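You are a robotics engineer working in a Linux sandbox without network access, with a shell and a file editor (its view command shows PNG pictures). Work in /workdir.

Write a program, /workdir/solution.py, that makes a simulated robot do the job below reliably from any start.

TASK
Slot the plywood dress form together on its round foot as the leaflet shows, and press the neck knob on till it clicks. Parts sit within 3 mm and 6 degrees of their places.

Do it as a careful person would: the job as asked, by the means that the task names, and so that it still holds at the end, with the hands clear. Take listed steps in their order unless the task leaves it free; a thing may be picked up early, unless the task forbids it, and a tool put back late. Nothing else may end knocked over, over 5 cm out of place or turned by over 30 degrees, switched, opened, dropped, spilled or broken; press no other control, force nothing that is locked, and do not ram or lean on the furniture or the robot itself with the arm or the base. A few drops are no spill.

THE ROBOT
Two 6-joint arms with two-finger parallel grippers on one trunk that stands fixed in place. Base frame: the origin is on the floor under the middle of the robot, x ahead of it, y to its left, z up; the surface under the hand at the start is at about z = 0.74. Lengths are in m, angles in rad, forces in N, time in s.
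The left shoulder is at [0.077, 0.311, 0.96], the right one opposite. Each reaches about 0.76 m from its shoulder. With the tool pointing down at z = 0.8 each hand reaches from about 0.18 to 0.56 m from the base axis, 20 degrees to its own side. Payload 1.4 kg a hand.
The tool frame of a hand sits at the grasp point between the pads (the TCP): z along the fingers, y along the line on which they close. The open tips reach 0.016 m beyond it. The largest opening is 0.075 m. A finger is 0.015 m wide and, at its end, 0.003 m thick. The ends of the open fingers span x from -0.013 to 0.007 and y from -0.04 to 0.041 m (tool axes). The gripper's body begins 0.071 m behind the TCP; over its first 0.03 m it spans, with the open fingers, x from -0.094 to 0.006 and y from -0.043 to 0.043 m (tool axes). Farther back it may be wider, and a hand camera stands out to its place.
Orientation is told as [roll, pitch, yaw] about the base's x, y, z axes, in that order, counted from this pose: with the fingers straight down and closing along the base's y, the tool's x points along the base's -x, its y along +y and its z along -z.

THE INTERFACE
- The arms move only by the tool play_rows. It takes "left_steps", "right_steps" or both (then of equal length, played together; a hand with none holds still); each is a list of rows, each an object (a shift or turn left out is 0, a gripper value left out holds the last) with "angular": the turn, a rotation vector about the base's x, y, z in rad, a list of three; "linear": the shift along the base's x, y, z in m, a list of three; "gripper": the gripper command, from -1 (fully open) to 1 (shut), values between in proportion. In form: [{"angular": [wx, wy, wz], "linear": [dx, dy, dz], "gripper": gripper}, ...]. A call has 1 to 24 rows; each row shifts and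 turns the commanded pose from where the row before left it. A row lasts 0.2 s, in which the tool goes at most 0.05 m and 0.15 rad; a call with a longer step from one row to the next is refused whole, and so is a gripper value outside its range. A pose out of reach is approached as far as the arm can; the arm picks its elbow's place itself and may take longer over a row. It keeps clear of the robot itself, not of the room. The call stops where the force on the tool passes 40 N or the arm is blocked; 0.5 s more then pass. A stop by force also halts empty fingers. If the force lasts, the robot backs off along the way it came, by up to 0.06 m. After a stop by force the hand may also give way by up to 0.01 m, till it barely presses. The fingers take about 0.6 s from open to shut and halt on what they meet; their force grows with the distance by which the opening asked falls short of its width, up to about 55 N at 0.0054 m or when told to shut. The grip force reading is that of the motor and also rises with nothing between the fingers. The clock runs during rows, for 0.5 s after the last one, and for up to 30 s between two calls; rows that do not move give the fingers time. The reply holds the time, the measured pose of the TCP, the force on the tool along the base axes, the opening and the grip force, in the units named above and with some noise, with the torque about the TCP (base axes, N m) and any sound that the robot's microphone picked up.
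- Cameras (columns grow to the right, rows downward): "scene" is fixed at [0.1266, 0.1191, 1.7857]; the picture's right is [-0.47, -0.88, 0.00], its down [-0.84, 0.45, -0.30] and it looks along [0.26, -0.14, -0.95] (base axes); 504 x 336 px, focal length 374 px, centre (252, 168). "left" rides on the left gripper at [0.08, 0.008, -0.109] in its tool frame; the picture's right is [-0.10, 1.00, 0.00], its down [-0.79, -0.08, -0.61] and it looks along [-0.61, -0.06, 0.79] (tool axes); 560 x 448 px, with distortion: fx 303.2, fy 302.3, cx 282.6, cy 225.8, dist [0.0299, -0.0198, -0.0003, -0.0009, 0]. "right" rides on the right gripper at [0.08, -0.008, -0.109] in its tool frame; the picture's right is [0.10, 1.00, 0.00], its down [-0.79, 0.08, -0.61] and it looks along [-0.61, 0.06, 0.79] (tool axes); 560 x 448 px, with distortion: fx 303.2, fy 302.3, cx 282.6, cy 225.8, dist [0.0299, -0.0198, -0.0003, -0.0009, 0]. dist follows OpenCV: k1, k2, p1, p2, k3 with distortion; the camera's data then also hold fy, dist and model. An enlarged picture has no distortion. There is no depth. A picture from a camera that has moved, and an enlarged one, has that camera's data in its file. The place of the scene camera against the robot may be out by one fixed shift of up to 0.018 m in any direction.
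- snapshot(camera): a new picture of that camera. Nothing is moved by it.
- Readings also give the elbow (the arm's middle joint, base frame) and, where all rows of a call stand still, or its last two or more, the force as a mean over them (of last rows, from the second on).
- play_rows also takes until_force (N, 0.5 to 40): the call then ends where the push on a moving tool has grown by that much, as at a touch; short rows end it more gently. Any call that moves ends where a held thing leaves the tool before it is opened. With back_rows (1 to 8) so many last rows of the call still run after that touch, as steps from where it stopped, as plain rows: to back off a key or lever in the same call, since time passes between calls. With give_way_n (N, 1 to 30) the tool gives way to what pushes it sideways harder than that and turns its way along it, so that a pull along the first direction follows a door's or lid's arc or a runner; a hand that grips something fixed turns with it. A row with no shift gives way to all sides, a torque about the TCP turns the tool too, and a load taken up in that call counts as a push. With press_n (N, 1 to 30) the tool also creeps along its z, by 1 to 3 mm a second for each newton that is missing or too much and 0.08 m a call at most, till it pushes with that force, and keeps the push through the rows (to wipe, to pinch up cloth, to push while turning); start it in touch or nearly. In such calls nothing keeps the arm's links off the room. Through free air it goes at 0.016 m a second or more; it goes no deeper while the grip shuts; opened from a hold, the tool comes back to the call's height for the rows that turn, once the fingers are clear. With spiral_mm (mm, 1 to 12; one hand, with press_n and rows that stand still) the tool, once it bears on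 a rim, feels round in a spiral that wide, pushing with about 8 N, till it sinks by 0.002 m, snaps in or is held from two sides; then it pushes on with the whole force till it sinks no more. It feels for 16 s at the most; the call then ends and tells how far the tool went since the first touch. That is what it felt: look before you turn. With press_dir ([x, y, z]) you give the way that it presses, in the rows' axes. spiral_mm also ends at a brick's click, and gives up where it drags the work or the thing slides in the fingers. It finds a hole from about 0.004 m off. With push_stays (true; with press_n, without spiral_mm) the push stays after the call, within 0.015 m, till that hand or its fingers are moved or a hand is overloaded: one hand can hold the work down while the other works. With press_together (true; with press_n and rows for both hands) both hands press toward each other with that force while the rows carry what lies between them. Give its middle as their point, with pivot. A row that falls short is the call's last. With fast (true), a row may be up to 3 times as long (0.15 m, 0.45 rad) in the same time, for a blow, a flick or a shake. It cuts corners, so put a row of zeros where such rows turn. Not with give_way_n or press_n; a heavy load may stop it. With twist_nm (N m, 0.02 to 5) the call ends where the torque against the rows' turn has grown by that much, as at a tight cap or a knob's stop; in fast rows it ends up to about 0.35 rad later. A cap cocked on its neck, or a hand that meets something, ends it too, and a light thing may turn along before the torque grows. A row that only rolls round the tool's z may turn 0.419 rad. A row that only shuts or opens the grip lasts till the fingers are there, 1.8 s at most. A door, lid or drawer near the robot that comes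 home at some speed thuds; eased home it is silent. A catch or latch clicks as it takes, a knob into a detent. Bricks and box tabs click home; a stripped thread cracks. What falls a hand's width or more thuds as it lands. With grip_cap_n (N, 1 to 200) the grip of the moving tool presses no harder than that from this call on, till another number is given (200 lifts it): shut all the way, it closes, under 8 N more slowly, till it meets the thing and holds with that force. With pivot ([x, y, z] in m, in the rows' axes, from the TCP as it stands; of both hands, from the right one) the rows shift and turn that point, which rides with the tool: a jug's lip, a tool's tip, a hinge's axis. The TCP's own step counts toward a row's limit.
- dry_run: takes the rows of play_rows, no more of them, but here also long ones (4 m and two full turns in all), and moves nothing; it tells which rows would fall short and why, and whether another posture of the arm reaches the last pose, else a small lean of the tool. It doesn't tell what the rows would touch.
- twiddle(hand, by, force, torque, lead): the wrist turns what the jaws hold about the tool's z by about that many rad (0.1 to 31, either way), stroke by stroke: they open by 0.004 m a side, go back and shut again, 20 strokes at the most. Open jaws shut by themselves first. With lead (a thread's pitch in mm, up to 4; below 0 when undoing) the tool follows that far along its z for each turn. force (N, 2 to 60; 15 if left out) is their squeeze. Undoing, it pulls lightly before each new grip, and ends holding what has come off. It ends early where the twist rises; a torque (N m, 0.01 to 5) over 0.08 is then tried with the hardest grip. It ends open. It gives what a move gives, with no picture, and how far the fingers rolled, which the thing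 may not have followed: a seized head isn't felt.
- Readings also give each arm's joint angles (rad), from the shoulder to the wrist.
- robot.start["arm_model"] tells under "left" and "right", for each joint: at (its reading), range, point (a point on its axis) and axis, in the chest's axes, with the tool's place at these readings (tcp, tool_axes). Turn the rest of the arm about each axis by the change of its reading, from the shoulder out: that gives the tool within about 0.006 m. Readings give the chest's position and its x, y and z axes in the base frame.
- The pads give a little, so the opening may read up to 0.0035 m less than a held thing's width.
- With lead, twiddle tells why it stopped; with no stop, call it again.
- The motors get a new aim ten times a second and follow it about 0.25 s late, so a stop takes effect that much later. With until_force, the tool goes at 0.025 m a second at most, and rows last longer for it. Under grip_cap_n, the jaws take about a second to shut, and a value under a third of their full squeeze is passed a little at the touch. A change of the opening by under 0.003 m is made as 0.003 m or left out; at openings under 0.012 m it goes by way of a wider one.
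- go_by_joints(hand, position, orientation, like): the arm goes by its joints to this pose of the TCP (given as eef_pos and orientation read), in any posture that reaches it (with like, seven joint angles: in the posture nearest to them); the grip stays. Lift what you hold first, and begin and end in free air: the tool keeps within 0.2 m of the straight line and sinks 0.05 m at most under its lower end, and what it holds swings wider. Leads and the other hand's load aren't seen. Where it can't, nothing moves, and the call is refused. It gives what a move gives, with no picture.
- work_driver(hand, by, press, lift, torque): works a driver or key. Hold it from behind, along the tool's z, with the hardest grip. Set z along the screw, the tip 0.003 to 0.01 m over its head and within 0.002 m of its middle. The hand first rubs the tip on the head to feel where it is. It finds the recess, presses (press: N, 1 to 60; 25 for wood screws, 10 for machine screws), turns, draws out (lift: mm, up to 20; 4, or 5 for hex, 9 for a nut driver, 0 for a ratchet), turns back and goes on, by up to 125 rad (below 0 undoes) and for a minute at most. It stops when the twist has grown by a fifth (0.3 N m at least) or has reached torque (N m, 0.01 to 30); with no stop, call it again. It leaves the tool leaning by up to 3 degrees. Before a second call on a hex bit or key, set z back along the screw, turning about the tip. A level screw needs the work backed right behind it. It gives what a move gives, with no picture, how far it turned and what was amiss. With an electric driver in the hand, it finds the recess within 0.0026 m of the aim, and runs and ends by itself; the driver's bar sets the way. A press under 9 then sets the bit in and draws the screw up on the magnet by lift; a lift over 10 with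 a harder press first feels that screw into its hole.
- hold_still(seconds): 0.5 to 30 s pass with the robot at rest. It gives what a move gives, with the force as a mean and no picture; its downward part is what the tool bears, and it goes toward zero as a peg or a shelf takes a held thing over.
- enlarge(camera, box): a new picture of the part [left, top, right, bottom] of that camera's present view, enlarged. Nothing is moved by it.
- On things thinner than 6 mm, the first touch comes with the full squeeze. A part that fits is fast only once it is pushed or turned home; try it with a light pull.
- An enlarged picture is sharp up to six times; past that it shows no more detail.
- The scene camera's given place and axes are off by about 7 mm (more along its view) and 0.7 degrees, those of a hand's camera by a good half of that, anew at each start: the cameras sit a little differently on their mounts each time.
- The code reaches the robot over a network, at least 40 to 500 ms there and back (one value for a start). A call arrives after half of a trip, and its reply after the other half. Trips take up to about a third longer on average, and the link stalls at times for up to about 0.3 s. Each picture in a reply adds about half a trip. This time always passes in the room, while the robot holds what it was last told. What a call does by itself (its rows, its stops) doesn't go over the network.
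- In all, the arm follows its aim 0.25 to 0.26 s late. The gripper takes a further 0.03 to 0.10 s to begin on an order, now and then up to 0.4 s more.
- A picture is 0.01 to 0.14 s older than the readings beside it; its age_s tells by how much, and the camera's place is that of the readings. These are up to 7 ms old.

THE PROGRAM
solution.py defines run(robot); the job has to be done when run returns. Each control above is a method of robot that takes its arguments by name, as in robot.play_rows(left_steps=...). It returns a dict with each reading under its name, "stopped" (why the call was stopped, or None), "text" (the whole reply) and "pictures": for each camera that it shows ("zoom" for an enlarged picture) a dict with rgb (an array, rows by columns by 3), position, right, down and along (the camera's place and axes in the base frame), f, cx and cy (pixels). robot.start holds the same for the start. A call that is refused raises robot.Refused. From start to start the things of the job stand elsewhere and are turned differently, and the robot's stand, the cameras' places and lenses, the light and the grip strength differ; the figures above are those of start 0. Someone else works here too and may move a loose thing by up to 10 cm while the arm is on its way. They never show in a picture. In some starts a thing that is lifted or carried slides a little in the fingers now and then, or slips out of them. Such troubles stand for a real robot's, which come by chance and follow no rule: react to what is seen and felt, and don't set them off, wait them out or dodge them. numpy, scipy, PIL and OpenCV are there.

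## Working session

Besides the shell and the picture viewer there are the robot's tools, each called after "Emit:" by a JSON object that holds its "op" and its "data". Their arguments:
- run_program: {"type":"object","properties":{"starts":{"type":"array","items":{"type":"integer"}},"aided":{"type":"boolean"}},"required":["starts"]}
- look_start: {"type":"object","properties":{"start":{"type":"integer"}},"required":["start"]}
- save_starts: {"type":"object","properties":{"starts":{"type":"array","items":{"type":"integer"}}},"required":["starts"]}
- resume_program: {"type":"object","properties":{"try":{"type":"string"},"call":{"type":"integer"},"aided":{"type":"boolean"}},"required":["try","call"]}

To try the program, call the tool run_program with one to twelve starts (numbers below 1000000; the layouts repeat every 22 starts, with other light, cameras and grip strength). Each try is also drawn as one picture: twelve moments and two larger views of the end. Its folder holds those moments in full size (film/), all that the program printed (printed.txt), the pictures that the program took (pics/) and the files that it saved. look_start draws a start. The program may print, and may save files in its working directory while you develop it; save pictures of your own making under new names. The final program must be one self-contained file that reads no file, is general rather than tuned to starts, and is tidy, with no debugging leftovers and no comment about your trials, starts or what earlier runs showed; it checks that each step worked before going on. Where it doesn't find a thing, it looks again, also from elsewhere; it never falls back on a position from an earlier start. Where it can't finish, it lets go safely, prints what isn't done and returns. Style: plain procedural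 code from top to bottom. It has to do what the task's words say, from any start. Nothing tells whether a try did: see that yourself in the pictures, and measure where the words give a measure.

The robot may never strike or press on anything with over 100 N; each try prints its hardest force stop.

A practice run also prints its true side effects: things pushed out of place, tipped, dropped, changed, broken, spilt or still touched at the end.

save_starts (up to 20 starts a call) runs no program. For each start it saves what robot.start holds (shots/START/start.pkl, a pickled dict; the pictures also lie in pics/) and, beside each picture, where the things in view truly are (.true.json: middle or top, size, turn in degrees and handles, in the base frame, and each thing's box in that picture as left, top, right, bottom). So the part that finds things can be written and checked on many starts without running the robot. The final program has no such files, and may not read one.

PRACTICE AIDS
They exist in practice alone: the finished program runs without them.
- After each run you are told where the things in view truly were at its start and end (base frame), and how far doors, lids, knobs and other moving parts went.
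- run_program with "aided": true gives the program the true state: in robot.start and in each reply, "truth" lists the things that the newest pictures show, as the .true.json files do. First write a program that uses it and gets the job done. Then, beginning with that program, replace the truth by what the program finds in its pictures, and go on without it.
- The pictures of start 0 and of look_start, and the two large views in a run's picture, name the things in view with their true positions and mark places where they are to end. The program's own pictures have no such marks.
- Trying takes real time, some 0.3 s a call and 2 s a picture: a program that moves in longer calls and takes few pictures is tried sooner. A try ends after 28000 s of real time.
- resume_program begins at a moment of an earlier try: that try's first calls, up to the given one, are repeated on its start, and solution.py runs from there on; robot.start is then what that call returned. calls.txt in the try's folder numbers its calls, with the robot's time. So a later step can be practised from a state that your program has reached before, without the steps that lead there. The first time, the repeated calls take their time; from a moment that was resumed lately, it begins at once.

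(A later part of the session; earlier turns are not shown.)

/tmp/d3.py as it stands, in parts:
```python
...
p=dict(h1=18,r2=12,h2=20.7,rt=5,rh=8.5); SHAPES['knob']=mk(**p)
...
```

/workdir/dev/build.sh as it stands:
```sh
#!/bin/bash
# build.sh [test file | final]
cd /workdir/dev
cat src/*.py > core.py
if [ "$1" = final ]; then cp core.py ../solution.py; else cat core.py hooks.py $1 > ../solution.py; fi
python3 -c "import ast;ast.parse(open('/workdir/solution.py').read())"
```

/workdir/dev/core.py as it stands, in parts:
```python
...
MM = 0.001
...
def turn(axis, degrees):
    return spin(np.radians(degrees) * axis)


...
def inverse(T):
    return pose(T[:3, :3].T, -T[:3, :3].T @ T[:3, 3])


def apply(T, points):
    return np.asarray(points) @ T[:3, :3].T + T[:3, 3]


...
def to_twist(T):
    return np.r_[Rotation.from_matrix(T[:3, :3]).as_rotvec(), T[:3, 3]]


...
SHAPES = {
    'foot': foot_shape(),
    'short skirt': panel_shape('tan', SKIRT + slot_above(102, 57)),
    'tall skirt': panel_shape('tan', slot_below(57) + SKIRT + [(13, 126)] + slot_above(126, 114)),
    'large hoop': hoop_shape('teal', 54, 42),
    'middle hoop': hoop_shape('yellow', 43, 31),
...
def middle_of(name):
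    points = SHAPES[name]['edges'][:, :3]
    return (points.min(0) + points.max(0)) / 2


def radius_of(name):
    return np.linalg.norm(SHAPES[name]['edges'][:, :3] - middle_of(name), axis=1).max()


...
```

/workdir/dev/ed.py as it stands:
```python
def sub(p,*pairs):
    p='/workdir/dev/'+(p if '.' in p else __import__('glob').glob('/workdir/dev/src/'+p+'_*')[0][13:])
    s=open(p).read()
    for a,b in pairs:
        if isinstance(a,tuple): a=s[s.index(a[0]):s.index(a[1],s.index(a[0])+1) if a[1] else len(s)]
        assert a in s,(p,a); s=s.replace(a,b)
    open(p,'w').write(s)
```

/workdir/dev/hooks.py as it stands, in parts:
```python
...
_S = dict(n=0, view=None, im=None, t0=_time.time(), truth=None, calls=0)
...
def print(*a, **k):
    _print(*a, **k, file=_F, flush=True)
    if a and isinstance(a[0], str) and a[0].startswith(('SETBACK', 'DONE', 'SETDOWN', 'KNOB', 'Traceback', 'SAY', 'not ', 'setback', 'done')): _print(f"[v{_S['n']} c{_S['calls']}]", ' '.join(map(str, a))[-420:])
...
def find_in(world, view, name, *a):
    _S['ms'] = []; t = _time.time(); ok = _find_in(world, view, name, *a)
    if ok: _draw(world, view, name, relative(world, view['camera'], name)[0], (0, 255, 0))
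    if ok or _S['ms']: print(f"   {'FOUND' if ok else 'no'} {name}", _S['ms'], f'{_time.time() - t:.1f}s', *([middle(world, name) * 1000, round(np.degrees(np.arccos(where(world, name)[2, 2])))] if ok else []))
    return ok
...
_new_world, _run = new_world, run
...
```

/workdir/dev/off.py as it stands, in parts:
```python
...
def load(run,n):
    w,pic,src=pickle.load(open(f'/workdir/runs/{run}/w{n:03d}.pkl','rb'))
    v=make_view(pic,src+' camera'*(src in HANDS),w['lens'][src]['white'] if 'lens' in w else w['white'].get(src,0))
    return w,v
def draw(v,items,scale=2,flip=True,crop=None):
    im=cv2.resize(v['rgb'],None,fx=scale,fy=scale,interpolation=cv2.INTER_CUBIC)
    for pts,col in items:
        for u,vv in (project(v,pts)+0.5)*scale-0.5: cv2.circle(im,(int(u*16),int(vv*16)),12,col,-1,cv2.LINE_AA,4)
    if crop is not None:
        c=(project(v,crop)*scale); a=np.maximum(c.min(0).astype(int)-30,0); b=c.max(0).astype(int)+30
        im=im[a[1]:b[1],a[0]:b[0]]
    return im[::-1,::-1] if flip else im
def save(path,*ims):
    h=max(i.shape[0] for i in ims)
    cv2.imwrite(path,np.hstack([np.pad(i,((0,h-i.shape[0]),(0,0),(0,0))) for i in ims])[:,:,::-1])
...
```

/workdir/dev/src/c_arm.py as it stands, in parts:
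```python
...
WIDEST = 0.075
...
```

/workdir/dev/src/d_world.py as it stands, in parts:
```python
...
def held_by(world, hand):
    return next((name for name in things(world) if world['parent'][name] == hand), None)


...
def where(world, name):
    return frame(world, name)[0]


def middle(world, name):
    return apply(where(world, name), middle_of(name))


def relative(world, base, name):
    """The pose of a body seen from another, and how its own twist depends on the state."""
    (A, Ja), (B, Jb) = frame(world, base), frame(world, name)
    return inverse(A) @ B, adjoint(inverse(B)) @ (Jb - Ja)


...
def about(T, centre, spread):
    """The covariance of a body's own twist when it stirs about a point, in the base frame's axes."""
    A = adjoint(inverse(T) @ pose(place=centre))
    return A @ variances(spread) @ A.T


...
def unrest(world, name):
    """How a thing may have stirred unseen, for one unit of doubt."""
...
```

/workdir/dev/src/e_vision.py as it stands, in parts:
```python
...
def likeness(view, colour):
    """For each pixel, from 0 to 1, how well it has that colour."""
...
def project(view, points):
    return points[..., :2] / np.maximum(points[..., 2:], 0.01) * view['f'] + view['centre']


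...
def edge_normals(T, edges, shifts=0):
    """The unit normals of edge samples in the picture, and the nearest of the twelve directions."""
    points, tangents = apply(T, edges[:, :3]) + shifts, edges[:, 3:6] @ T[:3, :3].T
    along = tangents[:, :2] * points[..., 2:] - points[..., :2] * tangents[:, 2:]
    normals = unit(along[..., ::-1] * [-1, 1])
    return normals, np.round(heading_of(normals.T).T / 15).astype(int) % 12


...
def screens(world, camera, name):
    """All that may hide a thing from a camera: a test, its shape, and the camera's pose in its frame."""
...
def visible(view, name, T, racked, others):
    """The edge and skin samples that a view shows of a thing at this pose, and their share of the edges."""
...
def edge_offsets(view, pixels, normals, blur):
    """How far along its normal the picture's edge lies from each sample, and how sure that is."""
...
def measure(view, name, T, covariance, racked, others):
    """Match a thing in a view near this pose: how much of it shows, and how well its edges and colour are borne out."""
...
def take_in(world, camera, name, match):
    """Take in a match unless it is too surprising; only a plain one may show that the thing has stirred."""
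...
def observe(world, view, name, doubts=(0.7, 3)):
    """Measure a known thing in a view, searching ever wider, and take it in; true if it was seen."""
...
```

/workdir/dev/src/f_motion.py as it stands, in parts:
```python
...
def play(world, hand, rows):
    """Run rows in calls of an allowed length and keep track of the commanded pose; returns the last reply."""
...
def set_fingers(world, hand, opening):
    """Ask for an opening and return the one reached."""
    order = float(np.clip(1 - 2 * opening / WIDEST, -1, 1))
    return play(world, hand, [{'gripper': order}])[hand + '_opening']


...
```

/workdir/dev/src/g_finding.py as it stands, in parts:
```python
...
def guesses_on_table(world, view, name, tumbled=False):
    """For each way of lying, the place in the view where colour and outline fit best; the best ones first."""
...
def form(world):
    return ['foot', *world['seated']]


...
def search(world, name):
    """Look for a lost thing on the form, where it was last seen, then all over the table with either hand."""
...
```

```bash
cd /workdir/runs; grep -n -B4 -A8 -E "wide bodice n[23] sup (0.92 col 0.97 share 0.52|0.83 col 0.97 share 0.63|0.93 col 0.96 share 0.52)" 02[23]_*/log.txt | cut -c1-170
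```

```text
022_start13/log.txt-964-   saw  tall skirt n1 sup 0.85 col 0.52 share 0.25 off [-0.19  0.08  0.73] [-0.13 -0.04  0.08]
022_start13/log.txt-965-   saw  large hoop n1 sup 1.09 col 0.97 share 0.61 off [-0.1  -0.23  0.49] [0.09 0.09 0.66]
022_start13/log.txt-966-   saw  middle hoop n1 sup 1.06 col 0.99 share 0.61 off [-0.11 -0.12  0.19] [0.06 0.13 0.03]
022_start13/log.txt-967-   saw  small hoop n1 sup 0.88 col 1.00 share 0.72 off [-0.29 -0.02 -0.01] [-0.15 -0.37  0.16]
022_start13/log.txt:968:   saw  wide bodice n2 sup 0.92 col 0.97 share 0.52 off [  2.09   0.75 -10.18] [-3.74 -7.83 -1.08]
022_start13/log.txt-969-   saw  narrow bodice n1 sup 0.92 col 0.89 share 0.45 off [ 0.5  -1.58  5.66] [-3.04  0.6   0.1 ]
022_start13/log.txt-970-   saw  knob n3 sup 0.83 col 0.89 share 1.00 off [-0.5  -0.28 -0.23] [-0.21  0.44 -1.23]
022_start13/log.txt-971-   play left 30 rows [-32.07 312.27  54.73]  at [298.7 423.3 990.7] F [0.0, -1.8, -0.8] open 0.075 lag 2  
022_start13/log.txt-972-   play right 1 rows [0. 0. 0.] -1.0 at [ 296.  -422.1  993.7] F [-0.1, 0.8, 0.4] open 0.075 lag 2  
022_start13/log.txt-973-   play right 30 rows [ 57.86 340.12 -60.82]  at [352.5 -81.7 936.4] F [1.1, -0.6, 0.5] open 0.075 lag 2  
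022_start13/log.txt-974--- view 161 right f=523 call 464 t=542
022_start13/log.txt-975-   saw  foot n1 sup 0.88 col 0.82 share 0.40 off [ 0.17  0.1  -0.02] [0.72 2.69 0.5 ]
022_start13/log.txt-976-   MISS short skirt n3 sup 0.54 col 0.51 share 0.27 off [-3.31 -2.46  0.81] [ 1.19 -1.05  3.43]
--
022_start6/log.txt-926-   saw  tall skirt n3 sup 0.82 col 0.40 share 0.25 off [ 0.75 -0.09 -0.09] [0.5  0.34 0.4 ]
022_start6/log.txt-927-   saw  large hoop n1 sup 1.04 col 0.91 share 0.63 off [-0.07 -0.14  0.81] [0.37 0.02 0.72]
022_start6/log.txt-928-   saw  middle hoop n1 sup 1.02 col 0.97 share 0.65 off [-0.07  0.03  0.42] [ 0.44 -0.42 -0.24]
022_start6/log.txt-929-   saw  small hoop n1 sup 0.91 col 1.00 share 0.73 off [-0.34 -0.15  0.53] [-0.08 -0.5   0.21]
022_start6/log.txt:930:   saw  wide bodice n3 sup 0.83 col 0.97 share 0.63 off [-0.    1.1  -7.58] [ -6.46 -10.77  -1.01]
022_start6/log.txt-931-   saw  narrow bodice n1 sup 0.88 col 0.88 share 0.54 off [ 0.71 -0.32  1.31] [-0.5  -0.29  0.03]
022_start6/log.txt-932-   play left 27 rows [-23.93 242.51  60.41]  at [279.2 413.  985.9] F [-1.3, -2.7, -1.6] open 0.0747 lag 2  
022_start6/log.txt-933-   play right 35 rows [ 38.2 384.9 -59.8]  at [321.8 -31.6 931.4] F [-0.1, 0.4, 0.8] open 0.0747 lag 2  
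022_start6/log.txt-934--- view 155 right f=534 call 417 t=517
022_start6/log.txt-935-   saw  foot n1 sup 0.88 col 0.70 share 0.37 off [-0.07  0.08  0.33] [-2.09  0.11  0.29]
022_start6/log.txt-936-   MISS short skirt n3 sup 0.59 col 0.51 share 0.26 off [0.35 0.95 3.13] [ 0.1   0.87 -0.53]
022_start6/log.txt-937-   MISS tall skirt n3 sup 0.54 col 0.19 share 0.43 off [-0.45 -0.64  3.56] [-0.74  1.52 -0.55]
022_start6/log.txt-938-   saw  large hoop n1 sup 1.02 col 0.82 share 0.64 off [-0.64 -1.31  3.59] [-1.32  1.04  0.55]
--
023_start10/log.txt-1153-   saw  tall skirt n3 sup 0.80 col 0.38 share 0.25 off [ 0.16 -0.04  0.55] [ 0.21  0.4  -0.54]
023_start10/log.txt-1154-   saw  large hoop n1 sup 1.05 col 0.96 share 0.61 off [ 0.04 -0.   -0.14] [ 0.26 -0.33 -0.23]
023_start10/log.txt-1155-   saw  middle hoop n1 sup 1.03 col 0.97 share 0.62 off [-0.18 -0.17  0.13] [ 0.12 -0.34 -0.02]
023_start10/log.txt-1156-   saw  small hoop n1 sup 0.91 col 0.99 share 0.73 off [-0.2  -0.14 -0.03] [ 0.03 -0.41 -0.08]
023_start10/log.txt:1157:   saw  wide bodice n2 sup 0.93 col 0.96 share 0.52 off [ 1.87  0.62 -8.89] [ -5.77 -10.53  -1.13]
023_start10/log.txt-1158-   saw  narrow bodice n1 sup 0.96 col 0.85 share 0.35 off [ 0.82 -0.83  1.02] [-0.62 -0.59 -0.27]
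023_start10/log.txt-1159-   saw  knob n1 sup 0.93 col 0.91 share 1.00 off [-0.88 -0.46 -0.2 ] [-0.23  1.28 -1.12]
023_start10/log.txt-1160-   play left 27 rows [-75.9  291.26  55.3 ]  at [292.7 415.8 988.4] F [0.2, -1.5, -0.1] open 0.0751 lag 4  
023_start10/log.txt-1161-   play right 1 rows [0. 0. 0.] -1.0 at [ 288.3 -416.9  991.2] F [0.4, -0.1, 1.1] open 0.0751 lag 1  
023_start10/log.txt-1162-   play right 28 rows [100.84 338.38 -66.27]  at [388.9 -79.4 928.5] F [1.6, 0.7, 1.3] open 0.0751 lag 4  
023_start10/log.txt-1163--- view 202 right f=498 call 587 t=739
023_start10/log.txt-1164-   saw  foot n1 sup 0.89 col 0.70 share 0.42 off [ 0.08  0.19 -0.08] [0.03 2.09 0.62]
023_start10/log.txt-1165-   saw  short skirt n3 sup 0.66 col 0.62 share 0.28 off [-0.24  0.31  1.41] [0.15 0.44 0.48]
```

```bash
cd /workdir/dev; cat > k1.py <<'E'
from off import *
w,v=load('023_start6',162)
_m=S.measure
def m(*a):
    r=_m(*a); 
    if 'pose' in r:
        e=to_twist(inverse(a[2])@r['pose']); print('   ',a[1],round(r['support'],2),round(r['share'],2),np.degrees(e[:3]),e[3:]*1000); R.append(r)
    return r
S.measure=m; R=[]
for n in form(w):
    R=[]; print(n,observe(w,v,n,(0.7,3,9)))
    if n=='wide bodice': RB=R
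ims=[]
for r in RB:
    E=visible(v,'wide bodice',r['pose'],False,screens(w,v['camera'],'wide bodice'))[0]
    P=apply(r['pose'],E[:,:3]); ims.append(draw(v,[(P,(0,255,0))],4,crop=P))
save('/tmp/m.png',*ims)
E
python3 k1.py
```

```text
    foot 0.97 0.39 [ 0.18 -0.1   0.04] [1.31 0.54 0.11]
foot True
    short skirt 0.56 0.24 [-0.07 -0.22  0.03] [ 0.5  -0.31 -0.64]
    short skirt 0.56 0.21 [ 0.11 -0.45  0.3 ] [ 0.51 -0.6  -0.8 ]
    short skirt 0.54 0.26 [ 0.62 -0.59 -2.22] [-3.08 -7.08 -2.79]
short skirt False
    tall skirt 0.75 0.25 [ 0.08  0.01 -0.15] [ 0.16  0.18 -0.02]
    tall skirt 0.78 0.25 [0.31 0.08 0.29] [ 0.58  0.41 -0.07]
    tall skirt 0.79 0.28 [ 0.08 -0.45  0.66] [ 2.41 -0.4  -0.62]
tall skirt True
    large hoop 1.01 0.62 [-0.11 -0.11  0.08] [ 0.36 -0.1   0.04]
large hoop True
    middle hoop 0.99 0.63 [0.04 0.13 0.  ] [-0.32 -0.42 -0.23]
middle hoop True
    small hoop 0.9 0.74 [-0.56  0.1   0.37] [-0.27 -0.28  0.3 ]
small hoop True
    wide bodice 0.71 0.52 [ 0.48 -0.07 -0.44] [-0.41 -0.74  0.06]
    wide bodice 0.83 0.51 [ 1.81  0.11 -6.22] [-5.15 -8.52 -0.85]
    wide bodice 0.84 0.52 [  0.83   0.88 -13.16] [ -9.7  -16.53  -1.65]
wide bodice True
    narrow bodice 0.92 0.45 [ 0.23 -1.89  7.08] [-4.26  1.66 -0.1 ]
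narrow bodice True
    knob 0.88 1.0 [ 0.84 -1.85 -0.33] [-3.68 -0.51 -0.97]
knob True
```

View /tmp/m.png

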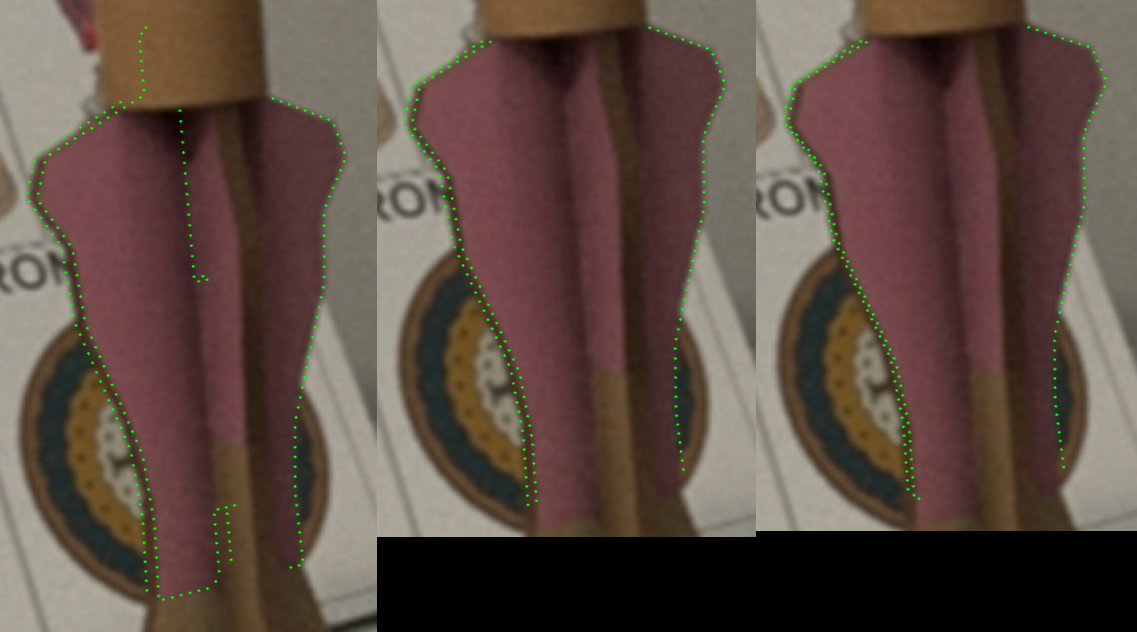

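```bash
cd /workdir/dev; nproc; cat > k2.py <<'E'
from off import *
from multiprocessing import Pool
cv2.setNumThreads(1)
def job(a):
    run,n=a
    try: w,v=load(run,n)
    except Exception as e: return []
    if v['f']<700 or w['parent'].get('knob') and 'knob' in w['local']: return []
    tr=(w.get('truth') or {}).get('knob')
    w['local'].pop('knob',None)
    out=[]
    G=guesses_on_table(w,v,'knob')[:12]
    into,others=inverse(where(w,v['camera'])),screens(w,v['camera'],'knob')
    for T,lean,rise,racked in G:
        c=apply(T,middle_of('knob')); p=1.5+radius_of('knob')/12/MM
        m=measure(v,'knob',into@T,about(T,c,(lean+2.5,lean+2.5,8,p,p,rise+4)),False,others)
        if m['share']>0.75 and m['skin']>10 and m['support']>0.55:
            P=apply(m['pose'],SHAPES['knob']['edges'][:,:3]); px=project(v,P); hull=cv2.convexHull(px.astype(np.float32))
            mask=np.zeros(v['rgb'].shape[:2],np.uint8); cv2.fillConvexPoly(mask,np.round(hull).astype(np.int32),1)
            d=cv2.distanceTransform(1-mask,cv2.DIST_L2,3)*P[:,2].mean()/v['f']/MM
            L=likeness(v,'orange')
            mid=apply(inverse(into)@m['pose'],middle_of('knob'))
            err=np.linalg.norm(mid-tr['centre'])*1000 if tr else 999
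            out.append((run,n,m['support'],m['colour'],m['share'],L[(d>1.5)&(d<4)].mean(),err,np.degrees(np.arccos((inverse(into)@m['pose'])[2,2])),tr['tilt'] if tr else -1))
    return out
jobs=[(os.path.basename(r),int(os.path.basename(f)[1:4])) for r in sorted(glob.glob('/workdir/runs/02[23]_*')) for f in sorted(glob.glob(r+'/w[0-9]*.pkl'))]
print(len(jobs))
with Pool(os.cpu_count()) as p: R=[x for o in p.map(job,jobs,8) for x in o]
pickle.dump(R,open('/tmp/k2.pkl','wb'))
E
time timeout 550 python3 k2.py
```

```text
2
2138
real	6m2.825s
user	11m36.507s
sys	0m21.442s
```

```bash
cd /workdir/dev; python3 - <<'E'
import pickle,collections
R=pickle.load(open('/tmp/k2.pkl','rb'))
B=collections.defaultdict(list)
for r in R: B[r[:2]].append(r)
rows=[]
for k,v in B.items():
    b=max(v,key=lambda r:r[2]*min(1,r[3]/0.7)); rows.append(b)
for r in sorted(rows,key=lambda r:(r[6]<40,-r[2])):
    if r[2]*min(1,r[3]/0.7)>0.6: print(r[0],r[1],'sup %.2f col %.2f share %.2f out %.2f err %.0f tilt %.0f true %.0f'%r[2:])
E
```

```text
022_start6 143 sup 0.78 col 0.74 share 0.76 out 0.15 err 257 tilt 138 true 138
022_start7 152 sup 0.76 col 0.59 share 0.78 out 0.50 err 239 tilt 177 true 180
022_start13 106 sup 0.75 col 0.65 share 1.00 out 0.29 err 487 tilt 149 true 90
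022_start4 44 sup 0.75 col 0.57 share 1.00 out 0.28 err 576 tilt 147 true 0
023_start9 49 sup 0.74 col 0.57 share 0.78 out 0.56 err 332 tilt 24 true 0
022_start4 135 sup 0.73 col 0.66 share 0.82 out 0.73 err 587 tilt 131 true 0
023_start10 168 sup 0.73 col 0.82 share 0.75 out 0.42 err 381 tilt 140 true 138
023_start11 82 sup 0.72 col 0.70 share 0.88 out 0.62 err 283 tilt 21 true 0
023_start7 12 sup 0.72 col 0.89 share 1.00 out 0.29 err 45 tilt 89 true 180
022_start13 105 sup 0.72 col 0.59 share 0.77 out 0.13 err 488 tilt 139 true 90
023_start10 169 sup 0.71 col 0.91 share 0.75 out 0.44 err 381 tilt 140 true 138
022_start6 139 sup 0.70 col 0.67 share 0.89 out 0.22 err 257 tilt 138 true 138
023_start10 160 sup 0.67 col 0.69 share 1.00 out 0.17 err 608 tilt 141 true 138
023_start11 122 sup 0.66 col 0.70 share 0.80 out 0.28 err 565 tilt 141 true 0
023_start6 135 sup 0.66 col 0.66 share 0.98 out 0.32 err 214 tilt 138 true 90
022_start13 141 sup 0.66 col 0.78 share 1.00 out 0.66 err 396 tilt 25 true 90
023_start11 123 sup 0.66 col 0.70 share 1.00 out 0.31 err 563 tilt 150 true 0
022_start4 18 sup 0.63 col 0.95 share 1.00 out 0.62 err 261 tilt 22 true 0
023_start10 115 sup 0.63 col 0.68 share 0.79 out 0.22 err 622 tilt 147 true 138
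023_start6 76 sup 0.61 col 0.73 share 0.81 out 0.77 err 377 tilt 90 true 90
023_start11 2 sup 0.61 col 0.77 share 1.00 out 0.87 err 597 tilt 90 true 0
023_start10 2 sup 0.60 col 0.87 share 0.79 out 0.82 err 643 tilt 90 true 138
022_start6 205 sup 1.00 col 0.94 share 1.00 out 0.00 err 13 tilt 90 true 90
022_start7 145 sup 1.00 col 0.91 share 1.00 out 0.00 err 4 tilt 179 true 180
022_start7 156 sup 1.00 col 0.90 share 1.00 out 0.00 err 4 tilt 90 true 90
022_start7 157 sup 1.00 col 0.88 share 1.00 out 0.00 err 4 tilt 90 true 90
022_start7 158 sup 1.00 col 0.88 share 1.00 out 0.00 err 4 tilt 89 true 90
022_start7 162 sup 1.00 col 0.90 share 1.00 out 0.00 err 3 tilt 89 true 90
022_start7 163 sup 1.00 col 0.89 share 1.00 out 0.00 err 3 tilt 89 true 90
023_start14 162 sup 1.00 col 0.89 share 1.00 out 0.00 err 8 tilt 89 true 90
023_start6 143 sup 1.00 col 0.94 share 1.00 out 0.00 err 10 tilt 89 true 90
023_start6 145 sup 1.00 col 0.91 share 1.00 out 0.00 err 11 tilt 90 true 90
023_start7 15 sup 1.00 col 0.94 share 1.00 out 0.00 err 5 tilt 89 true 90
023_start7 16 sup 1.00 col 0.94 share 1.00 out 0.00 err 5 tilt 90 true 90
023_start7 157 sup 1.00 col 0.95 share 1.00 out 0.00 err 5 tilt 89 true 90
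023_start7 158 sup 1.00 col 0.92 share 1.00 out 0.00 err 5 tilt 89 true 90
023_start7 159 sup 1.00 col 0.90 share 1.00 out 0.00 err 5 tilt 89 true 90
022_start7 150 sup 0.99 col 0.74 share 1.00 out 0.00 err 4 tilt 180 true 180
022_start13 146 sup 0.99 col 0.93 share 1.00 out 0.00 err 6 tilt 90 true 90
022_start13 147 sup 0.99 col 0.92 share 1.00 out 0.00 err 5 tilt 90 true 90
022_start7 148 sup 0.99 col 0.88 share 1.00 out 0.00 err 6 tilt 180 true 180
023_start14 16 sup 0.99 col 0.93 share 1.00 out 0.00 err 7 tilt 137 true 138
023_start10 176 sup 0.99 col 0.76 share 1.00 out 0.00 err 7 tilt 138 true 138
023_start10 186 sup 0.99 col 0.89 share 1.00 out 0.00 err 5 tilt 90 true 90
022_start6 174 sup 0.99 col 0.94 share 1.00 out 0.00 err 11 tilt 88 true 90
023_start10 185 sup 0.99 col 0.85 share 1.00 out 0.00 err 4 tilt 90 true 90
023_start9 148 sup 0.99 col 0.90 share 1.00 out 0.00 err 1 tilt 0 true 0
023_start14 17 sup 0.99 col 0.91 share 1.00 out 0.00 err 9 tilt 138 true 138
022_start6 176 sup 0.99 col 0.88 share 1.00 out 0.00 err 12 tilt 89 true 90
023_start7 9 sup 0.98 col 0.89 share 1.00 out 0.00 err 5 tilt 179 true 180
023_start14 163 sup 0.98 col 0.87 share 1.00 out 0.00 err 8 tilt 89 true 90
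023_start6 144 sup 0.98 col 0.93 share 1.00 out 0.00 err 10 tilt 90 true 90
022_start7 164 sup 0.98 col 0.89 share 1.00 out 0.00 err 3 tilt 90 true 90
022_start13 145 sup 0.98 col 0.93 share 1.00 out 0.00 err 7 tilt 90 true 90
023_start7 11 sup 0.98 col 0.82 share 1.00 out 0.02 err 4 tilt 180 true 180
022_start6 175 sup 0.98 col 0.93 share 1.00 out 0.00 err 10 tilt 89 true 90
023_start10 184 sup 0.98 col 0.88 share 1.00 out 0.00 err 6 tilt 89 true 90
023_start7 10 sup 0.97 col 0.93 share 1.00 out 0.00 err 3 tilt 179 true 180
022_start6 177 sup 0.97 col 0.88 share 1.00 out 0.00 err 11 tilt 89 true 90
023_start14 164 sup 0.97 col 0.84 share 1.00 out 0.00 err 8 tilt 92 true 90
022_start7 155 sup 0.97 col 0.90 share 1.00 out 0.00 err 5 tilt 88 true 90
022_start6 157 sup 0.97 col 0.98 share 0.83 out 0.02 err 13 tilt 137 true 138
023_start9 147 sup 0.97 col 0.96 share 1.00 out 0.00 err 2 tilt 1 true 0
023_start6 2 sup 0.97 col 0.96 share 1.00 out 0.00 err 15 tilt 137 true 138
023_start14 23 sup 0.96 col 0.93 share 1.00 out 0.00 err 8 tilt 90 true 90
023_start14 18 sup 0.96 col 0.87 share 1.00 out 0.00 err 8 tilt 138 true 138
023_start6 11 sup 0.96 col 0.92 share 1.00 out 0.00 err 11 tilt 90 true 90
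022_start6 151 sup 0.94 col 0.96 share 0.81 out 0.01 err 12 tilt 137 true 138
023_start6 10 sup 0.94 col 0.91 share 1.00 out 0.00 err 11 tilt 90 true 90
023_start9 149 sup 0.93 col 0.82 share 1.00 out 0.00 err 2 tilt 0 true 0
022_start6 156 sup 0.93 col 0.96 share 1.00 out 0.00 err 13 tilt 137 true 138
023_start10 183 sup 0.93 col 0.92 share 1.00 out 0.00 err 4 tilt 90 true 90
023_start11 162 sup 0.92 col 0.80 share 1.00 out 0.00 err 7 tilt 1 true 0
022_start8 174 sup 0.92 col 0.95 share 1.00 out 0.01 err 11 tilt 0 true 0
023_start10 182 sup 0.92 col 0.90 share 1.00 out 0.00 err 4 tilt 90 true 90
023_start14 22 sup 0.92 col 0.94 share 1.00 out 0.00 err 8 tilt 90 true 90
022_start7 161 sup 0.92 col 0.85 share 1.00 out 0.00 err 3 tilt 90 true 90
022_start5 163 sup 0.91 col 0.79 share 1.00 out 0.00 err 9 tilt 0 true 0
023_start11 20 sup 0.89 col 0.91 share 1.00 out 0.00 err 8 tilt 1 true 0
022_start8 165 sup 0.88 col 0.92 share 1.00 out 0.01 err 10 tilt 0 true 0
022_start8 168 sup 0.88 col 0.96 share 1.00 out 0.00 err 13 tilt 1 true 0
022_start5 111 sup 0.88 col 0.86 share 1.00 out 0.26 err 11 tilt 21 true 0
023_start9 70 sup 0.88 col 0.74 share 0.77 out 0.03 err 14 tilt 13 true 0
023_start9 103 sup 0.88 col 0.80 share 0.88 out 0.22 err 4 tilt 20 true 0
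022_start8 172 sup 0.87 col 0.95 share 1.00 out 0.00 err 13 tilt 1 true 0
022_start5 113 sup 0.86 col 0.87 share 1.00 out 0.26 err 13 tilt 17 true 0
022_start5 109 sup 0.85 col 0.87 share 1.00 out 0.22 err 14 tilt 18 true 0
023_start11 91 sup 0.84 col 0.94 share 1.00 out 0.25 err 10 tilt 17 true 0
023_start11 99 sup 0.84 col 0.93 share 1.00 out 0.24 err 10 tilt 17 true 0
023_start11 110 sup 0.84 col 0.87 share 1.00 out 0.24 err 13 tilt 20 true 0
023_start11 120 sup 0.82 col 0.87 share 0.78 out 0.18 err 23 tilt 88 true 0
023_start11 95 sup 0.82 col 0.87 share 1.00 out 0.23 err 8 tilt 17 true 0
022_start5 142 sup 0.82 col 0.87 share 1.00 out 0.16 err 13 tilt 1 true 0
022_start8 169 sup 0.82 col 0.95 share 1.00 out 0.01 err 14 tilt 0 true 0
023_start11 93 sup 0.82 col 0.90 share 1.00 out 0.37 err 6 tilt 161 true 0
023_start9 5 sup 0.82 col 0.89 share 1.00 out 0.00 err 8 tilt 1 true 0
022_start8 77 sup 0.81 col 0.84 share 0.78 out 0.27 err 8 tilt 19 true 0
022_start5 117 sup 0.81 col 0.88 share 1.00 out 0.28 err 13 tilt 21 true 0
023_start11 97 sup 0.81 col 0.90 share 1.00 out 0.32 err 13 tilt 16 true 0
023_start11 89 sup 0.80 col 0.90 share 1.00 out 0.18 err 9 tilt 22 true 0
023_start11 143 sup 0.80 col 0.84 share 1.00 out 0.00 err 8 tilt 3 true 0
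023_start10 76 sup 0.80 col 0.80 share 1.00 out 0.00 err 17 tilt 140 true 138
023_start11 108 sup 0.80 col 0.86 share 1.00 out 0.20 err 8 tilt 20 true 0
023_start9 57 sup 0.80 col 0.81 share 1.00 out 0.08 err 6 tilt 20 true 0
022_start8 159 sup 0.78 col 0.95 share 0.88 out 0.07 err 19 tilt 90 true 0
022_start8 109 sup 0.78 col 0.90 share 1.00 out 0.20 err 10 tilt 22 true 0
022_start5 115 sup 0.78 col 0.90 share 1.00 out 0.19 err 15 tilt 3 true 0
023_start9 84 sup 0.78 col 0.89 share 1.00 out 0.15 err 16 tilt 2 true 0
023_start11 87 sup 0.78 col 0.90 share 1.00 out 0.38 err 29 tilt 88 true 0
023_start9 118 sup 0.77 col 0.87 share 0.84 out 0.14 err 11 tilt 1 true 0
023_start11 106 sup 0.77 col 0.90 share 1.00 out 0.12 err 15 tilt 3 true 0
023_start9 67 sup 0.77 col 0.85 share 1.00 out 0.04 err 3 tilt 4 true 0
023_start9 76 sup 0.77 col 0.90 share 1.00 out 0.16 err 16 tilt 3 true 0
023_start9 59 sup 0.76 col 0.80 share 1.00 out 0.00 err 6 tilt 5 true 0
022_start5 69 sup 0.76 col 0.93 share 1.00 out 0.12 err 11 tilt 24 true 0
022_start8 92 sup 0.76 col 0.90 share 1.00 out 0.22 err 9 tilt 21 true 0
023_start9 78 sup 0.76 col 0.90 share 1.00 out 0.16 err 16 tilt 3 true 0
023_start9 80 sup 0.76 col 0.87 share 1.00 out 0.15 err 9 tilt 2 true 0
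023_start9 72 sup 0.76 col 0.88 share 1.00 out 0.15 err 9 tilt 0 true 0
022_start5 73 sup 0.75 col 0.93 share 1.00 out 0.19 err 20 tilt 15 true 0
022_start8 71 sup 0.75 col 0.92 share 1.00 out 0.14 err 14 tilt 1 true 0
022_start8 123 sup 0.75 col 0.94 share 0.83 out 0.07 err 16 tilt 1 true 0
023_start9 82 sup 0.74 col 0.90 share 1.00 out 0.15 err 6 tilt 2 true 0
022_start5 104 sup 0.74 col 0.91 share 1.00 out 0.19 err 19 tilt 15 true 0
022_start5 85 sup 0.74 col 0.88 share 1.00 out 0.15 err 12 tilt 26 true 0
023_start11 101 sup 0.74 col 0.89 share 1.00 out 0.13 err 7 tilt 6 true 0
023_start9 74 sup 0.74 col 0.88 share 0.76 out 0.10 err 18 tilt 3 true 0
022_start4 59 sup 0.74 col 0.92 share 1.00 out 0.15 err 7 tilt 1 true 0
022_start4 78 sup 0.73 col 0.94 share 1.00 out 0.17 err 19 tilt 3 true 0
022_start4 145 sup 0.73 col 0.91 share 1.00 out 0.03 err 2 tilt 1 true 0
022_start5 71 sup 0.73 col 0.93 share 1.00 out 0.11 err 24 tilt 4 true 0
022_start8 113 sup 0.73 col 0.95 share 1.00 out 0.12 err 16 tilt 2 true 0
022_start5 90 sup 0.73 col 0.90 share 1.00 out 0.13 err 22 tilt 4 true 0
023_start9 53 sup 0.73 col 0.77 share 1.00 out 0.16 err 29 tilt 91 true 0
022_start8 111 sup 0.72 col 0.88 share 1.00 out 0.12 err 11 tilt 2 true 0
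022_start8 115 sup 0.72 col 0.92 share 1.00 out 0.13 err 16 tilt 2 true 0
023_start9 55 sup 0.72 col 0.87 share 1.00 out 0.03 err 14 tilt 3 true 0
022_start5 92 sup 0.71 col 0.91 share 1.00 out 0.08 err 24 tilt 4 true 0
022_start4 144 sup 0.71 col 0.92 share 0.76 out 0.12 err 11 tilt 1 true 0
022_start8 175 sup 0.69 col 0.96 share 1.00 out 0.01 err 12 tilt 13 true 0
022_start5 165 sup 0.60 col 0.77 share 1.00 out 0.01 err 10 tilt 25 true 0
```

```bash
cd /workdir/dev; cat > k3.py <<'E'
from off import *
ims=[]
for run,n in (('023_start9',5),('023_start11',20),('022_start8',165),('022_start8',169),('022_start8',175),('022_start5',165)):
    w,v=load(run,n); w['local'].pop('knob',None)
    ok=find_in(w,v,'knob',guesses_on_table(w,v,'knob')[:12],0.75)
    if not ok: print(run,n,'no'); continue
    T=relative(w,v['camera'],'knob')[0]; E=visible(v,'knob',T,False,[])[0]; P=apply(T,E[:,:3])
    fin=max(0.8,0.22*MM*v['f']/P[:,2].mean()); off,sure=edge_offsets(v,project(v,P),edge_normals(T,E)[0],fin)
    print(run,n,np.mean(sure>0.5),np.degrees(np.arccos(where(w,'knob')[2,2])))
    im=draw(v,[(P[sure>0.5],(0,255,0)),(P[sure<=0.5],(255,0,0))],2,crop=P); ims.append(cv2.resize(im,None,fx=400/im.shape[0],fy=400/im.shape[0],interpolation=cv2.INTER_AREA))
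save('/tmp/m.png',*ims)
E
python3 k3.py
```

```text
023_start9 5 0.8152173913043478 0.9949495798356517
023_start11 20 0.8404255319148937 0.8272704403929996
022_start8 165 0.9302325581395349 0.24753249982118172
022_start8 169 0.9534883720930233 0.30088233546195303
022_start8 175 no
022_start5 165 no
```

View /tmp/m.png

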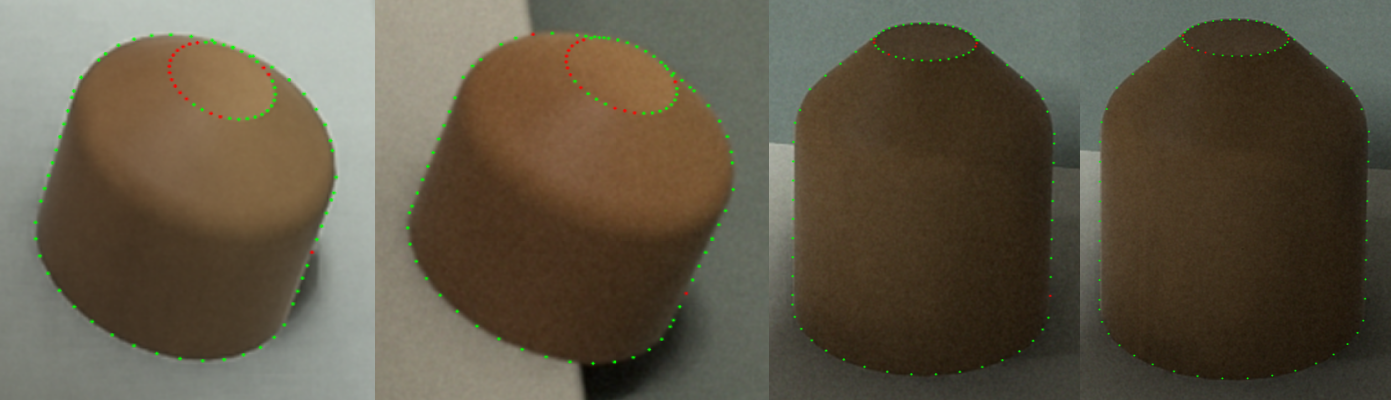

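```bash
cd /workdir/dev; python3 - <<'E'
from ed import sub
sub('b',("""    for R in (turn(Z, angle) for angle in range(0, 360, 10)):
        for i in range(1, 6):
""","""    for angle in range(0, 360, 10):
        R = turn(Z, angle)
        for i in range(1, 5 if angle % 30 else 6):
"""))
E
./build.sh; sed -i 's|^print(len(jobs))|jobs=sorted({r[:2] for r in pickle.load(open("/tmp/k2.pkl","rb")) if r[2]>0.6}); print(len(jobs))|; s|pickle.dump(R,open(./tmp/k2.pkl|pickle.dump(R,open('"'"'/tmp/k2b.pkl|' k2.py; time python3 k2.py; python3 - <<'E'
import pickle,collections
R=pickle.load(open('/tmp/k2b.pkl','rb'))
B=collections.defaultdict(list)
for r in R: B[r[:2]].append(r)
rows=[max(v,key=lambda r:r[2]*min(1,r[3]/0.7)) for v in B.values()]
for r in sorted(rows,key=lambda r:(r[6]<40,-r[2])):
    if 0.95>r[2]*min(1,r[3]/0.7)>0.68: print(r[0],r[1],'sup %.2f col %.2f share %.2f out %.2f err %.0f tilt %.0f true %.0f'%r[2:])
E
```

```text
196
022_start6 145 sup 0.84 col 0.83 share 0.79 out 0.11 err 336 tilt 145 true 138
022_start6 143 sup 0.83 col 0.69 share 0.82 out 0.11 err 253 tilt 138 true 138
022_start7 152 sup 0.81 col 0.78 share 0.75 out 0.58 err 210 tilt 5 true 180
023_start6 135 sup 0.81 col 0.61 share 0.81 out 0.54 err 217 tilt 137 true 90
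023_start6 133 sup 0.79 col 0.61 share 0.82 out 0.52 err 220 tilt 138 true 90
022_start6 139 sup 0.77 col 0.66 share 0.89 out 0.21 err 254 tilt 138 true 138
022_start13 106 sup 0.77 col 0.65 share 0.93 out 0.28 err 489 tilt 149 true 90
023_start11 2 sup 0.76 col 0.72 share 0.86 out 0.45 err 553 tilt 137 true 0
022_start4 135 sup 0.74 col 0.68 share 0.93 out 0.26 err 574 tilt 132 true 0
023_start10 2 sup 0.74 col 0.81 share 0.92 out 0.89 err 662 tilt 90 true 138
023_start10 169 sup 0.72 col 0.92 share 0.77 out 0.44 err 381 tilt 140 true 138
023_start11 20 sup 0.94 col 0.92 share 1.00 out 0.00 err 8 tilt 1 true 0
022_start8 168 sup 0.94 col 0.96 share 1.00 out 0.00 err 13 tilt 1 true 0
022_start6 156 sup 0.94 col 0.93 share 1.00 out 0.00 err 13 tilt 137 true 138
023_start10 182 sup 0.94 col 0.90 share 1.00 out 0.00 err 4 tilt 90 true 90
022_start8 172 sup 0.93 col 0.97 share 1.00 out 0.00 err 13 tilt 1 true 0
023_start9 5 sup 0.93 col 0.92 share 1.00 out 0.00 err 8 tilt 1 true 0
022_start5 142 sup 0.92 col 0.85 share 1.00 out 0.16 err 10 tilt 2 true 0
022_start7 161 sup 0.92 col 0.86 share 1.00 out 0.00 err 3 tilt 90 true 90
023_start11 143 sup 0.91 col 0.85 share 1.00 out 0.00 err 8 tilt 5 true 0
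022_start5 109 sup 0.91 col 0.89 share 1.00 out 0.19 err 19 tilt 4 true 0
023_start11 106 sup 0.90 col 0.89 share 1.00 out 0.12 err 14 tilt 2 true 0
023_start11 108 sup 0.90 col 0.87 share 1.00 out 0.12 err 8 tilt 3 true 0
022_start5 113 sup 0.90 col 0.85 share 1.00 out 0.21 err 13 tilt 2 true 0
023_start9 103 sup 0.90 col 0.81 share 0.90 out 0.08 err 4 tilt 6 true 0
023_start9 118 sup 0.90 col 0.93 share 0.77 out 0.14 err 9 tilt 1 true 0
023_start9 76 sup 0.90 col 0.89 share 1.00 out 0.15 err 5 tilt 1 true 0
023_start9 84 sup 0.90 col 0.86 share 1.00 out 0.14 err 4 tilt 1 true 0
023_start9 53 sup 0.90 col 0.85 share 1.00 out 0.04 err 9 tilt 4 true 0
023_start9 78 sup 0.89 col 0.86 share 1.00 out 0.16 err 6 tilt 1 true 0
023_start11 87 sup 0.89 col 0.88 share 1.00 out 0.15 err 8 tilt 5 true 0
022_start8 109 sup 0.89 col 0.92 share 1.00 out 0.13 err 11 tilt 1 true 0
022_start5 111 sup 0.89 col 0.88 share 1.00 out 0.18 err 16 tilt 2 true 0
022_start5 115 sup 0.89 col 0.89 share 1.00 out 0.20 err 16 tilt 3 true 0
023_start11 91 sup 0.89 col 0.93 share 1.00 out 0.13 err 17 tilt 6 true 0
023_start9 55 sup 0.89 col 0.85 share 1.00 out 0.03 err 8 tilt 4 true 0
023_start11 89 sup 0.89 col 0.93 share 1.00 out 0.12 err 20 tilt 5 true 0
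023_start11 93 sup 0.89 col 0.90 share 1.00 out 0.13 err 15 tilt 4 true 0
023_start11 97 sup 0.89 col 0.89 share 1.00 out 0.18 err 20 tilt 5 true 0
023_start9 67 sup 0.89 col 0.82 share 1.00 out 0.03 err 6 tilt 4 true 0
023_start11 101 sup 0.89 col 0.88 share 1.00 out 0.13 err 8 tilt 1 true 0
023_start9 82 sup 0.88 col 0.86 share 1.00 out 0.15 err 6 tilt 1 true 0
023_start9 57 sup 0.88 col 0.77 share 1.00 out 0.00 err 4 tilt 5 true 0
023_start11 110 sup 0.88 col 0.95 share 1.00 out 0.11 err 18 tilt 3 true 0
022_start4 78 sup 0.87 col 0.91 share 1.00 out 0.17 err 12 tilt 1 true 0
023_start11 99 sup 0.87 col 0.93 share 1.00 out 0.13 err 15 tilt 4 true 0
023_start9 59 sup 0.87 col 0.85 share 1.00 out 0.00 err 7 tilt 5 true 0
022_start8 123 sup 0.87 col 0.92 share 0.82 out 0.07 err 11 tilt 3 true 0
022_start8 92 sup 0.86 col 0.92 share 1.00 out 0.18 err 13 tilt 4 true 0
023_start11 95 sup 0.86 col 0.90 share 1.00 out 0.13 err 9 tilt 7 true 0
022_start8 71 sup 0.86 col 0.92 share 1.00 out 0.13 err 9 tilt 3 true 0
023_start9 80 sup 0.86 col 0.87 share 1.00 out 0.15 err 4 tilt 1 true 0
023_start9 149 sup 0.85 col 0.83 share 1.00 out 0.00 err 1 tilt 1 true 0
022_start8 113 sup 0.84 col 0.94 share 1.00 out 0.11 err 12 tilt 4 true 0
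022_start5 117 sup 0.84 col 0.89 share 1.00 out 0.19 err 18 tilt 4 true 0
022_start8 115 sup 0.84 col 0.92 share 1.00 out 0.13 err 17 tilt 3 true 0
023_start9 72 sup 0.84 col 0.88 share 1.00 out 0.15 err 6 tilt 2 true 0
022_start4 59 sup 0.84 col 0.91 share 1.00 out 0.15 err 6 tilt 1 true 0
022_start8 111 sup 0.84 col 0.87 share 1.00 out 0.12 err 9 tilt 1 true 0
022_start5 69 sup 0.83 col 0.87 share 1.00 out 0.12 err 23 tilt 4 true 0
023_start10 76 sup 0.83 col 0.73 share 1.00 out 0.00 err 17 tilt 139 true 138
022_start5 71 sup 0.82 col 0.94 share 1.00 out 0.11 err 25 tilt 4 true 0
022_start5 92 sup 0.82 col 0.88 share 1.00 out 0.08 err 16 tilt 4 true 0
022_start5 104 sup 0.82 col 0.90 share 1.00 out 0.13 err 25 tilt 5 true 0
022_start8 77 sup 0.81 col 0.86 share 0.86 out 0.27 err 9 tilt 19 true 0
022_start5 90 sup 0.81 col 0.86 share 1.00 out 0.13 err 12 tilt 3 true 0
022_start5 73 sup 0.81 col 0.89 share 1.00 out 0.14 err 22 tilt 4 true 0
022_start5 85 sup 0.81 col 0.87 share 1.00 out 0.16 err 26 tilt 5 true 0
023_start11 120 sup 0.79 col 0.86 share 0.78 out 0.15 err 17 tilt 91 true 0
022_start8 159 sup 0.78 col 0.86 share 0.82 out 0.06 err 17 tilt 90 true 0
023_start9 70 sup 0.76 col 0.92 share 0.76 out 0.00 err 9 tilt 7 true 0
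023_start7 11 sup 0.73 col 0.79 share 1.00 out 0.12 err 14 tilt 89 true 180
023_start9 74 sup 0.72 col 0.94 share 0.85 out 0.25 err 19 tilt 90 true 0
022_start8 169 sup 0.71 col 0.95 share 1.00 out 0.01 err 12 tilt 22 true 0
real	1m47.206s
user	3m28.235s
sys	0m1.438s
```

```bash
cd /workdir/dev; python3 - <<'E'
from ed import sub
sub('e',("""    camera, Q, matches = view['camera'], unrest(world, name), []
    (T, D), others = relative(world, camera, name), screens(world, camera, name)
    for doubt in doubts:
        matches.append(measure(view, name, T, D @ (world['P'] + doubt ** 2 * Q) @ D.T, name in world['racked'], others))
        if matches[-1]['support'] > 0.84 or not matches[-1]['share']:
            break
    return any(match['support'] > 0.62 and take_in(world, camera, name, match)
               for match in sorted(matches, key=lambda match: -match['support']))
""","""    camera, Q, matches = view['camera'], unrest(world, name), []
    (T, D), others = relative(world, camera, name), screens(world, camera, name)
    for doubt in doubts:
        match = measure(view, name, T, D @ (world['P'] + doubt ** 2 * Q) @ D.T, name in world['racked'], others)
        if match['support'] > 0.62 and all(elsewhere(view, name, match, nearer) for nearer in matches):
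            matches.append(match)
        if match['support'] > 0.84 or not match['share']:
            break
    return any(take_in(world, camera, name, match) for match in sorted(matches, key=lambda match: -match['support']))
"""),("""def observe(world""",'''def elsewhere(view, name, one, other):
    """Whether two matches show a thing at different places in the picture."""
    a, b = (project(view, apply(match['pose'], SHAPES[name]['edges'][:, :3])) for match in (one, other))
    return np.linalg.norm(a - b, axis=1).mean() > 2.5


def observe(world'''))
sub('g',("def find_in(world, view, name, guesses, least_share):","def find_in(world, view, name, guesses, least_share, least_mark=0.7):"),
 ("if mark > 0.7 and","if mark > least_mark and"),("[:12], 0.75):","[:12], 0.75, 0.8):"))
E
./build.sh; python3 k1.py | grep -A3 -B1 "wide"; ls /workdir/runs/023_start6 | grep -v "^[vw][0-9]"; tail -5 /workdir/runs/023_start6/calls.txt
```

```text
small hoop True
    wide bodice 0.71 0.52 [ 0.47 -0.08 -0.4 ] [-0.41 -0.76  0.02]
    wide bodice 0.83 0.52 [ 1.79  0.05 -5.84] [-5.04 -8.32 -0.88]
    wide bodice 0.83 0.53 [  0.55   0.97 -12.65] [ -9.4  -16.93  -1.65]
wide bodice True
    narrow bodice 0.8 0.55 [ 0.36 -1.92  6.67] [-5.69  1.66 -0.05]
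    narrow bodice 0.8 0.66 [ 0.15 -2.54 10.54] [-9.13  3.81  0.13]
    narrow bodice 0.61 0.86 [-2.11 -7.05 10.71] [-13.35   5.45   1.74]
calls.txt
film
film.png
log.txt
pics
printed.txt
solution.py
wend.pkl
460 813.0 s play_rows
461 813.3 s enlarge
462 814.8 s dry_run
463 820.4 s play_rows
464 823.4 s play_rows
```

```bash
cd /workdir/dev; cat >> k1.py <<'E'
for r in RB[1:]:
    a,b=(project(v,apply(m['pose'],SHAPES['wide bodice']['edges'][:,:3])) for m in (r,RB[0])); print(np.linalg.norm(a-b,axis=1).mean(), np.abs(a-b).mean(0))
E
python3 k1.py | tail -2
```

```text
1.412634177505754 [0.5  1.22]
2.8947267655480884 [1.09 2.4 ]
```

```bash
cd /workdir/dev; sed -i 's/axis=1).mean() > 2.5/axis=1).mean() > 4/' src/e_vision.py
python3 - <<'E'
from ed import sub
sub('j',("""        if name:
            lift_clear(world, hand, name, 0)
""","""        if name:
            set_fingers(world, hand, 0)
            lift_clear(world, hand, name, 0)
"""))
E
cat > t10.py <<'E'

# fault injection: drops
_FAULTS = {
 # key: rounded foot truth -> list of (part, phase, share)
}
def _start_no():
    import re
    for p in (_os.getcwd(), *_os.listdir('.')):
        m = re.search(r'start(\d+)', p)
        if m: return int(m.group(1))
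_move, _bring, _lower, _lift_clear = move, bring, lower, lift_clear
def _drop(world, hand):
    name = held_by(world, hand); _S['faults'].pop(0)
    print('SAY DROP', name, middle(world, name) * 1000)
    play(world, hand, [{'gripper': float(np.clip(1 - 2 * (world['reply'][hand + '_opening'] + 0.012) / WIDEST, -1, 1))}, {}, {}])
    play(world, hand, [{'gripper': 1}])
def _due(world, hand, phase):
    return _S['faults'] and _S['faults'][0][:2] == (held_by(world, hand), phase)
def move(world, hand, rows, leeway=15):
    if _due(world, hand, _S.get('phase')) and len(rows) > 3:
        k = max(1, int(len(rows) * _S['faults'][0][2]))
        play(world, hand, rows[:k]); _drop(world, hand); rows = [{}]
    return _move(world, hand, rows, leeway)
def _phased(f, phase):
    def g(*a):
        _S['phase'] = phase
        try: return f(*a)
        finally: _S['phase'] = None
    return g
bring, lift_clear = _phased(bring, 'carry'), _phased(lift_clear, 'lift')
def _test(robot):
    f = next(t for t in robot.start['truth'] if 'foot' in t['name'])['centre']
    key = min(_PLAN, key=lambda k: np.hypot(k[0] / 1000 - f[0], k[1] / 1000 - f[1]))
    _S['faults'] = list(_PLAN[key]); print('SAY', _os.getcwd(), _start_no(), _S['faults'])
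    _run(robot)
_PLAN = {
 (476, 0): [('short skirt', 'carry', 0.5)],
 (470, 26): [('wide bodice', 'carry', 0.4)],
 (516, 42): [('large hoop', 'carry', 0.5), ('narrow bodice', 'lift', 1)],
 (487, 70): [('tall skirt', 'carry', 0.6)],
}
E
./build.sh t10.py; python3 k1.py | grep -A2 "wide bodice True"
```

```text
wide bodice True
    narrow bodice 0.93 0.38 [ 0.07 -0.03  0.09] [-0.04 -0.22 -0.22]
narrow bodice True
```

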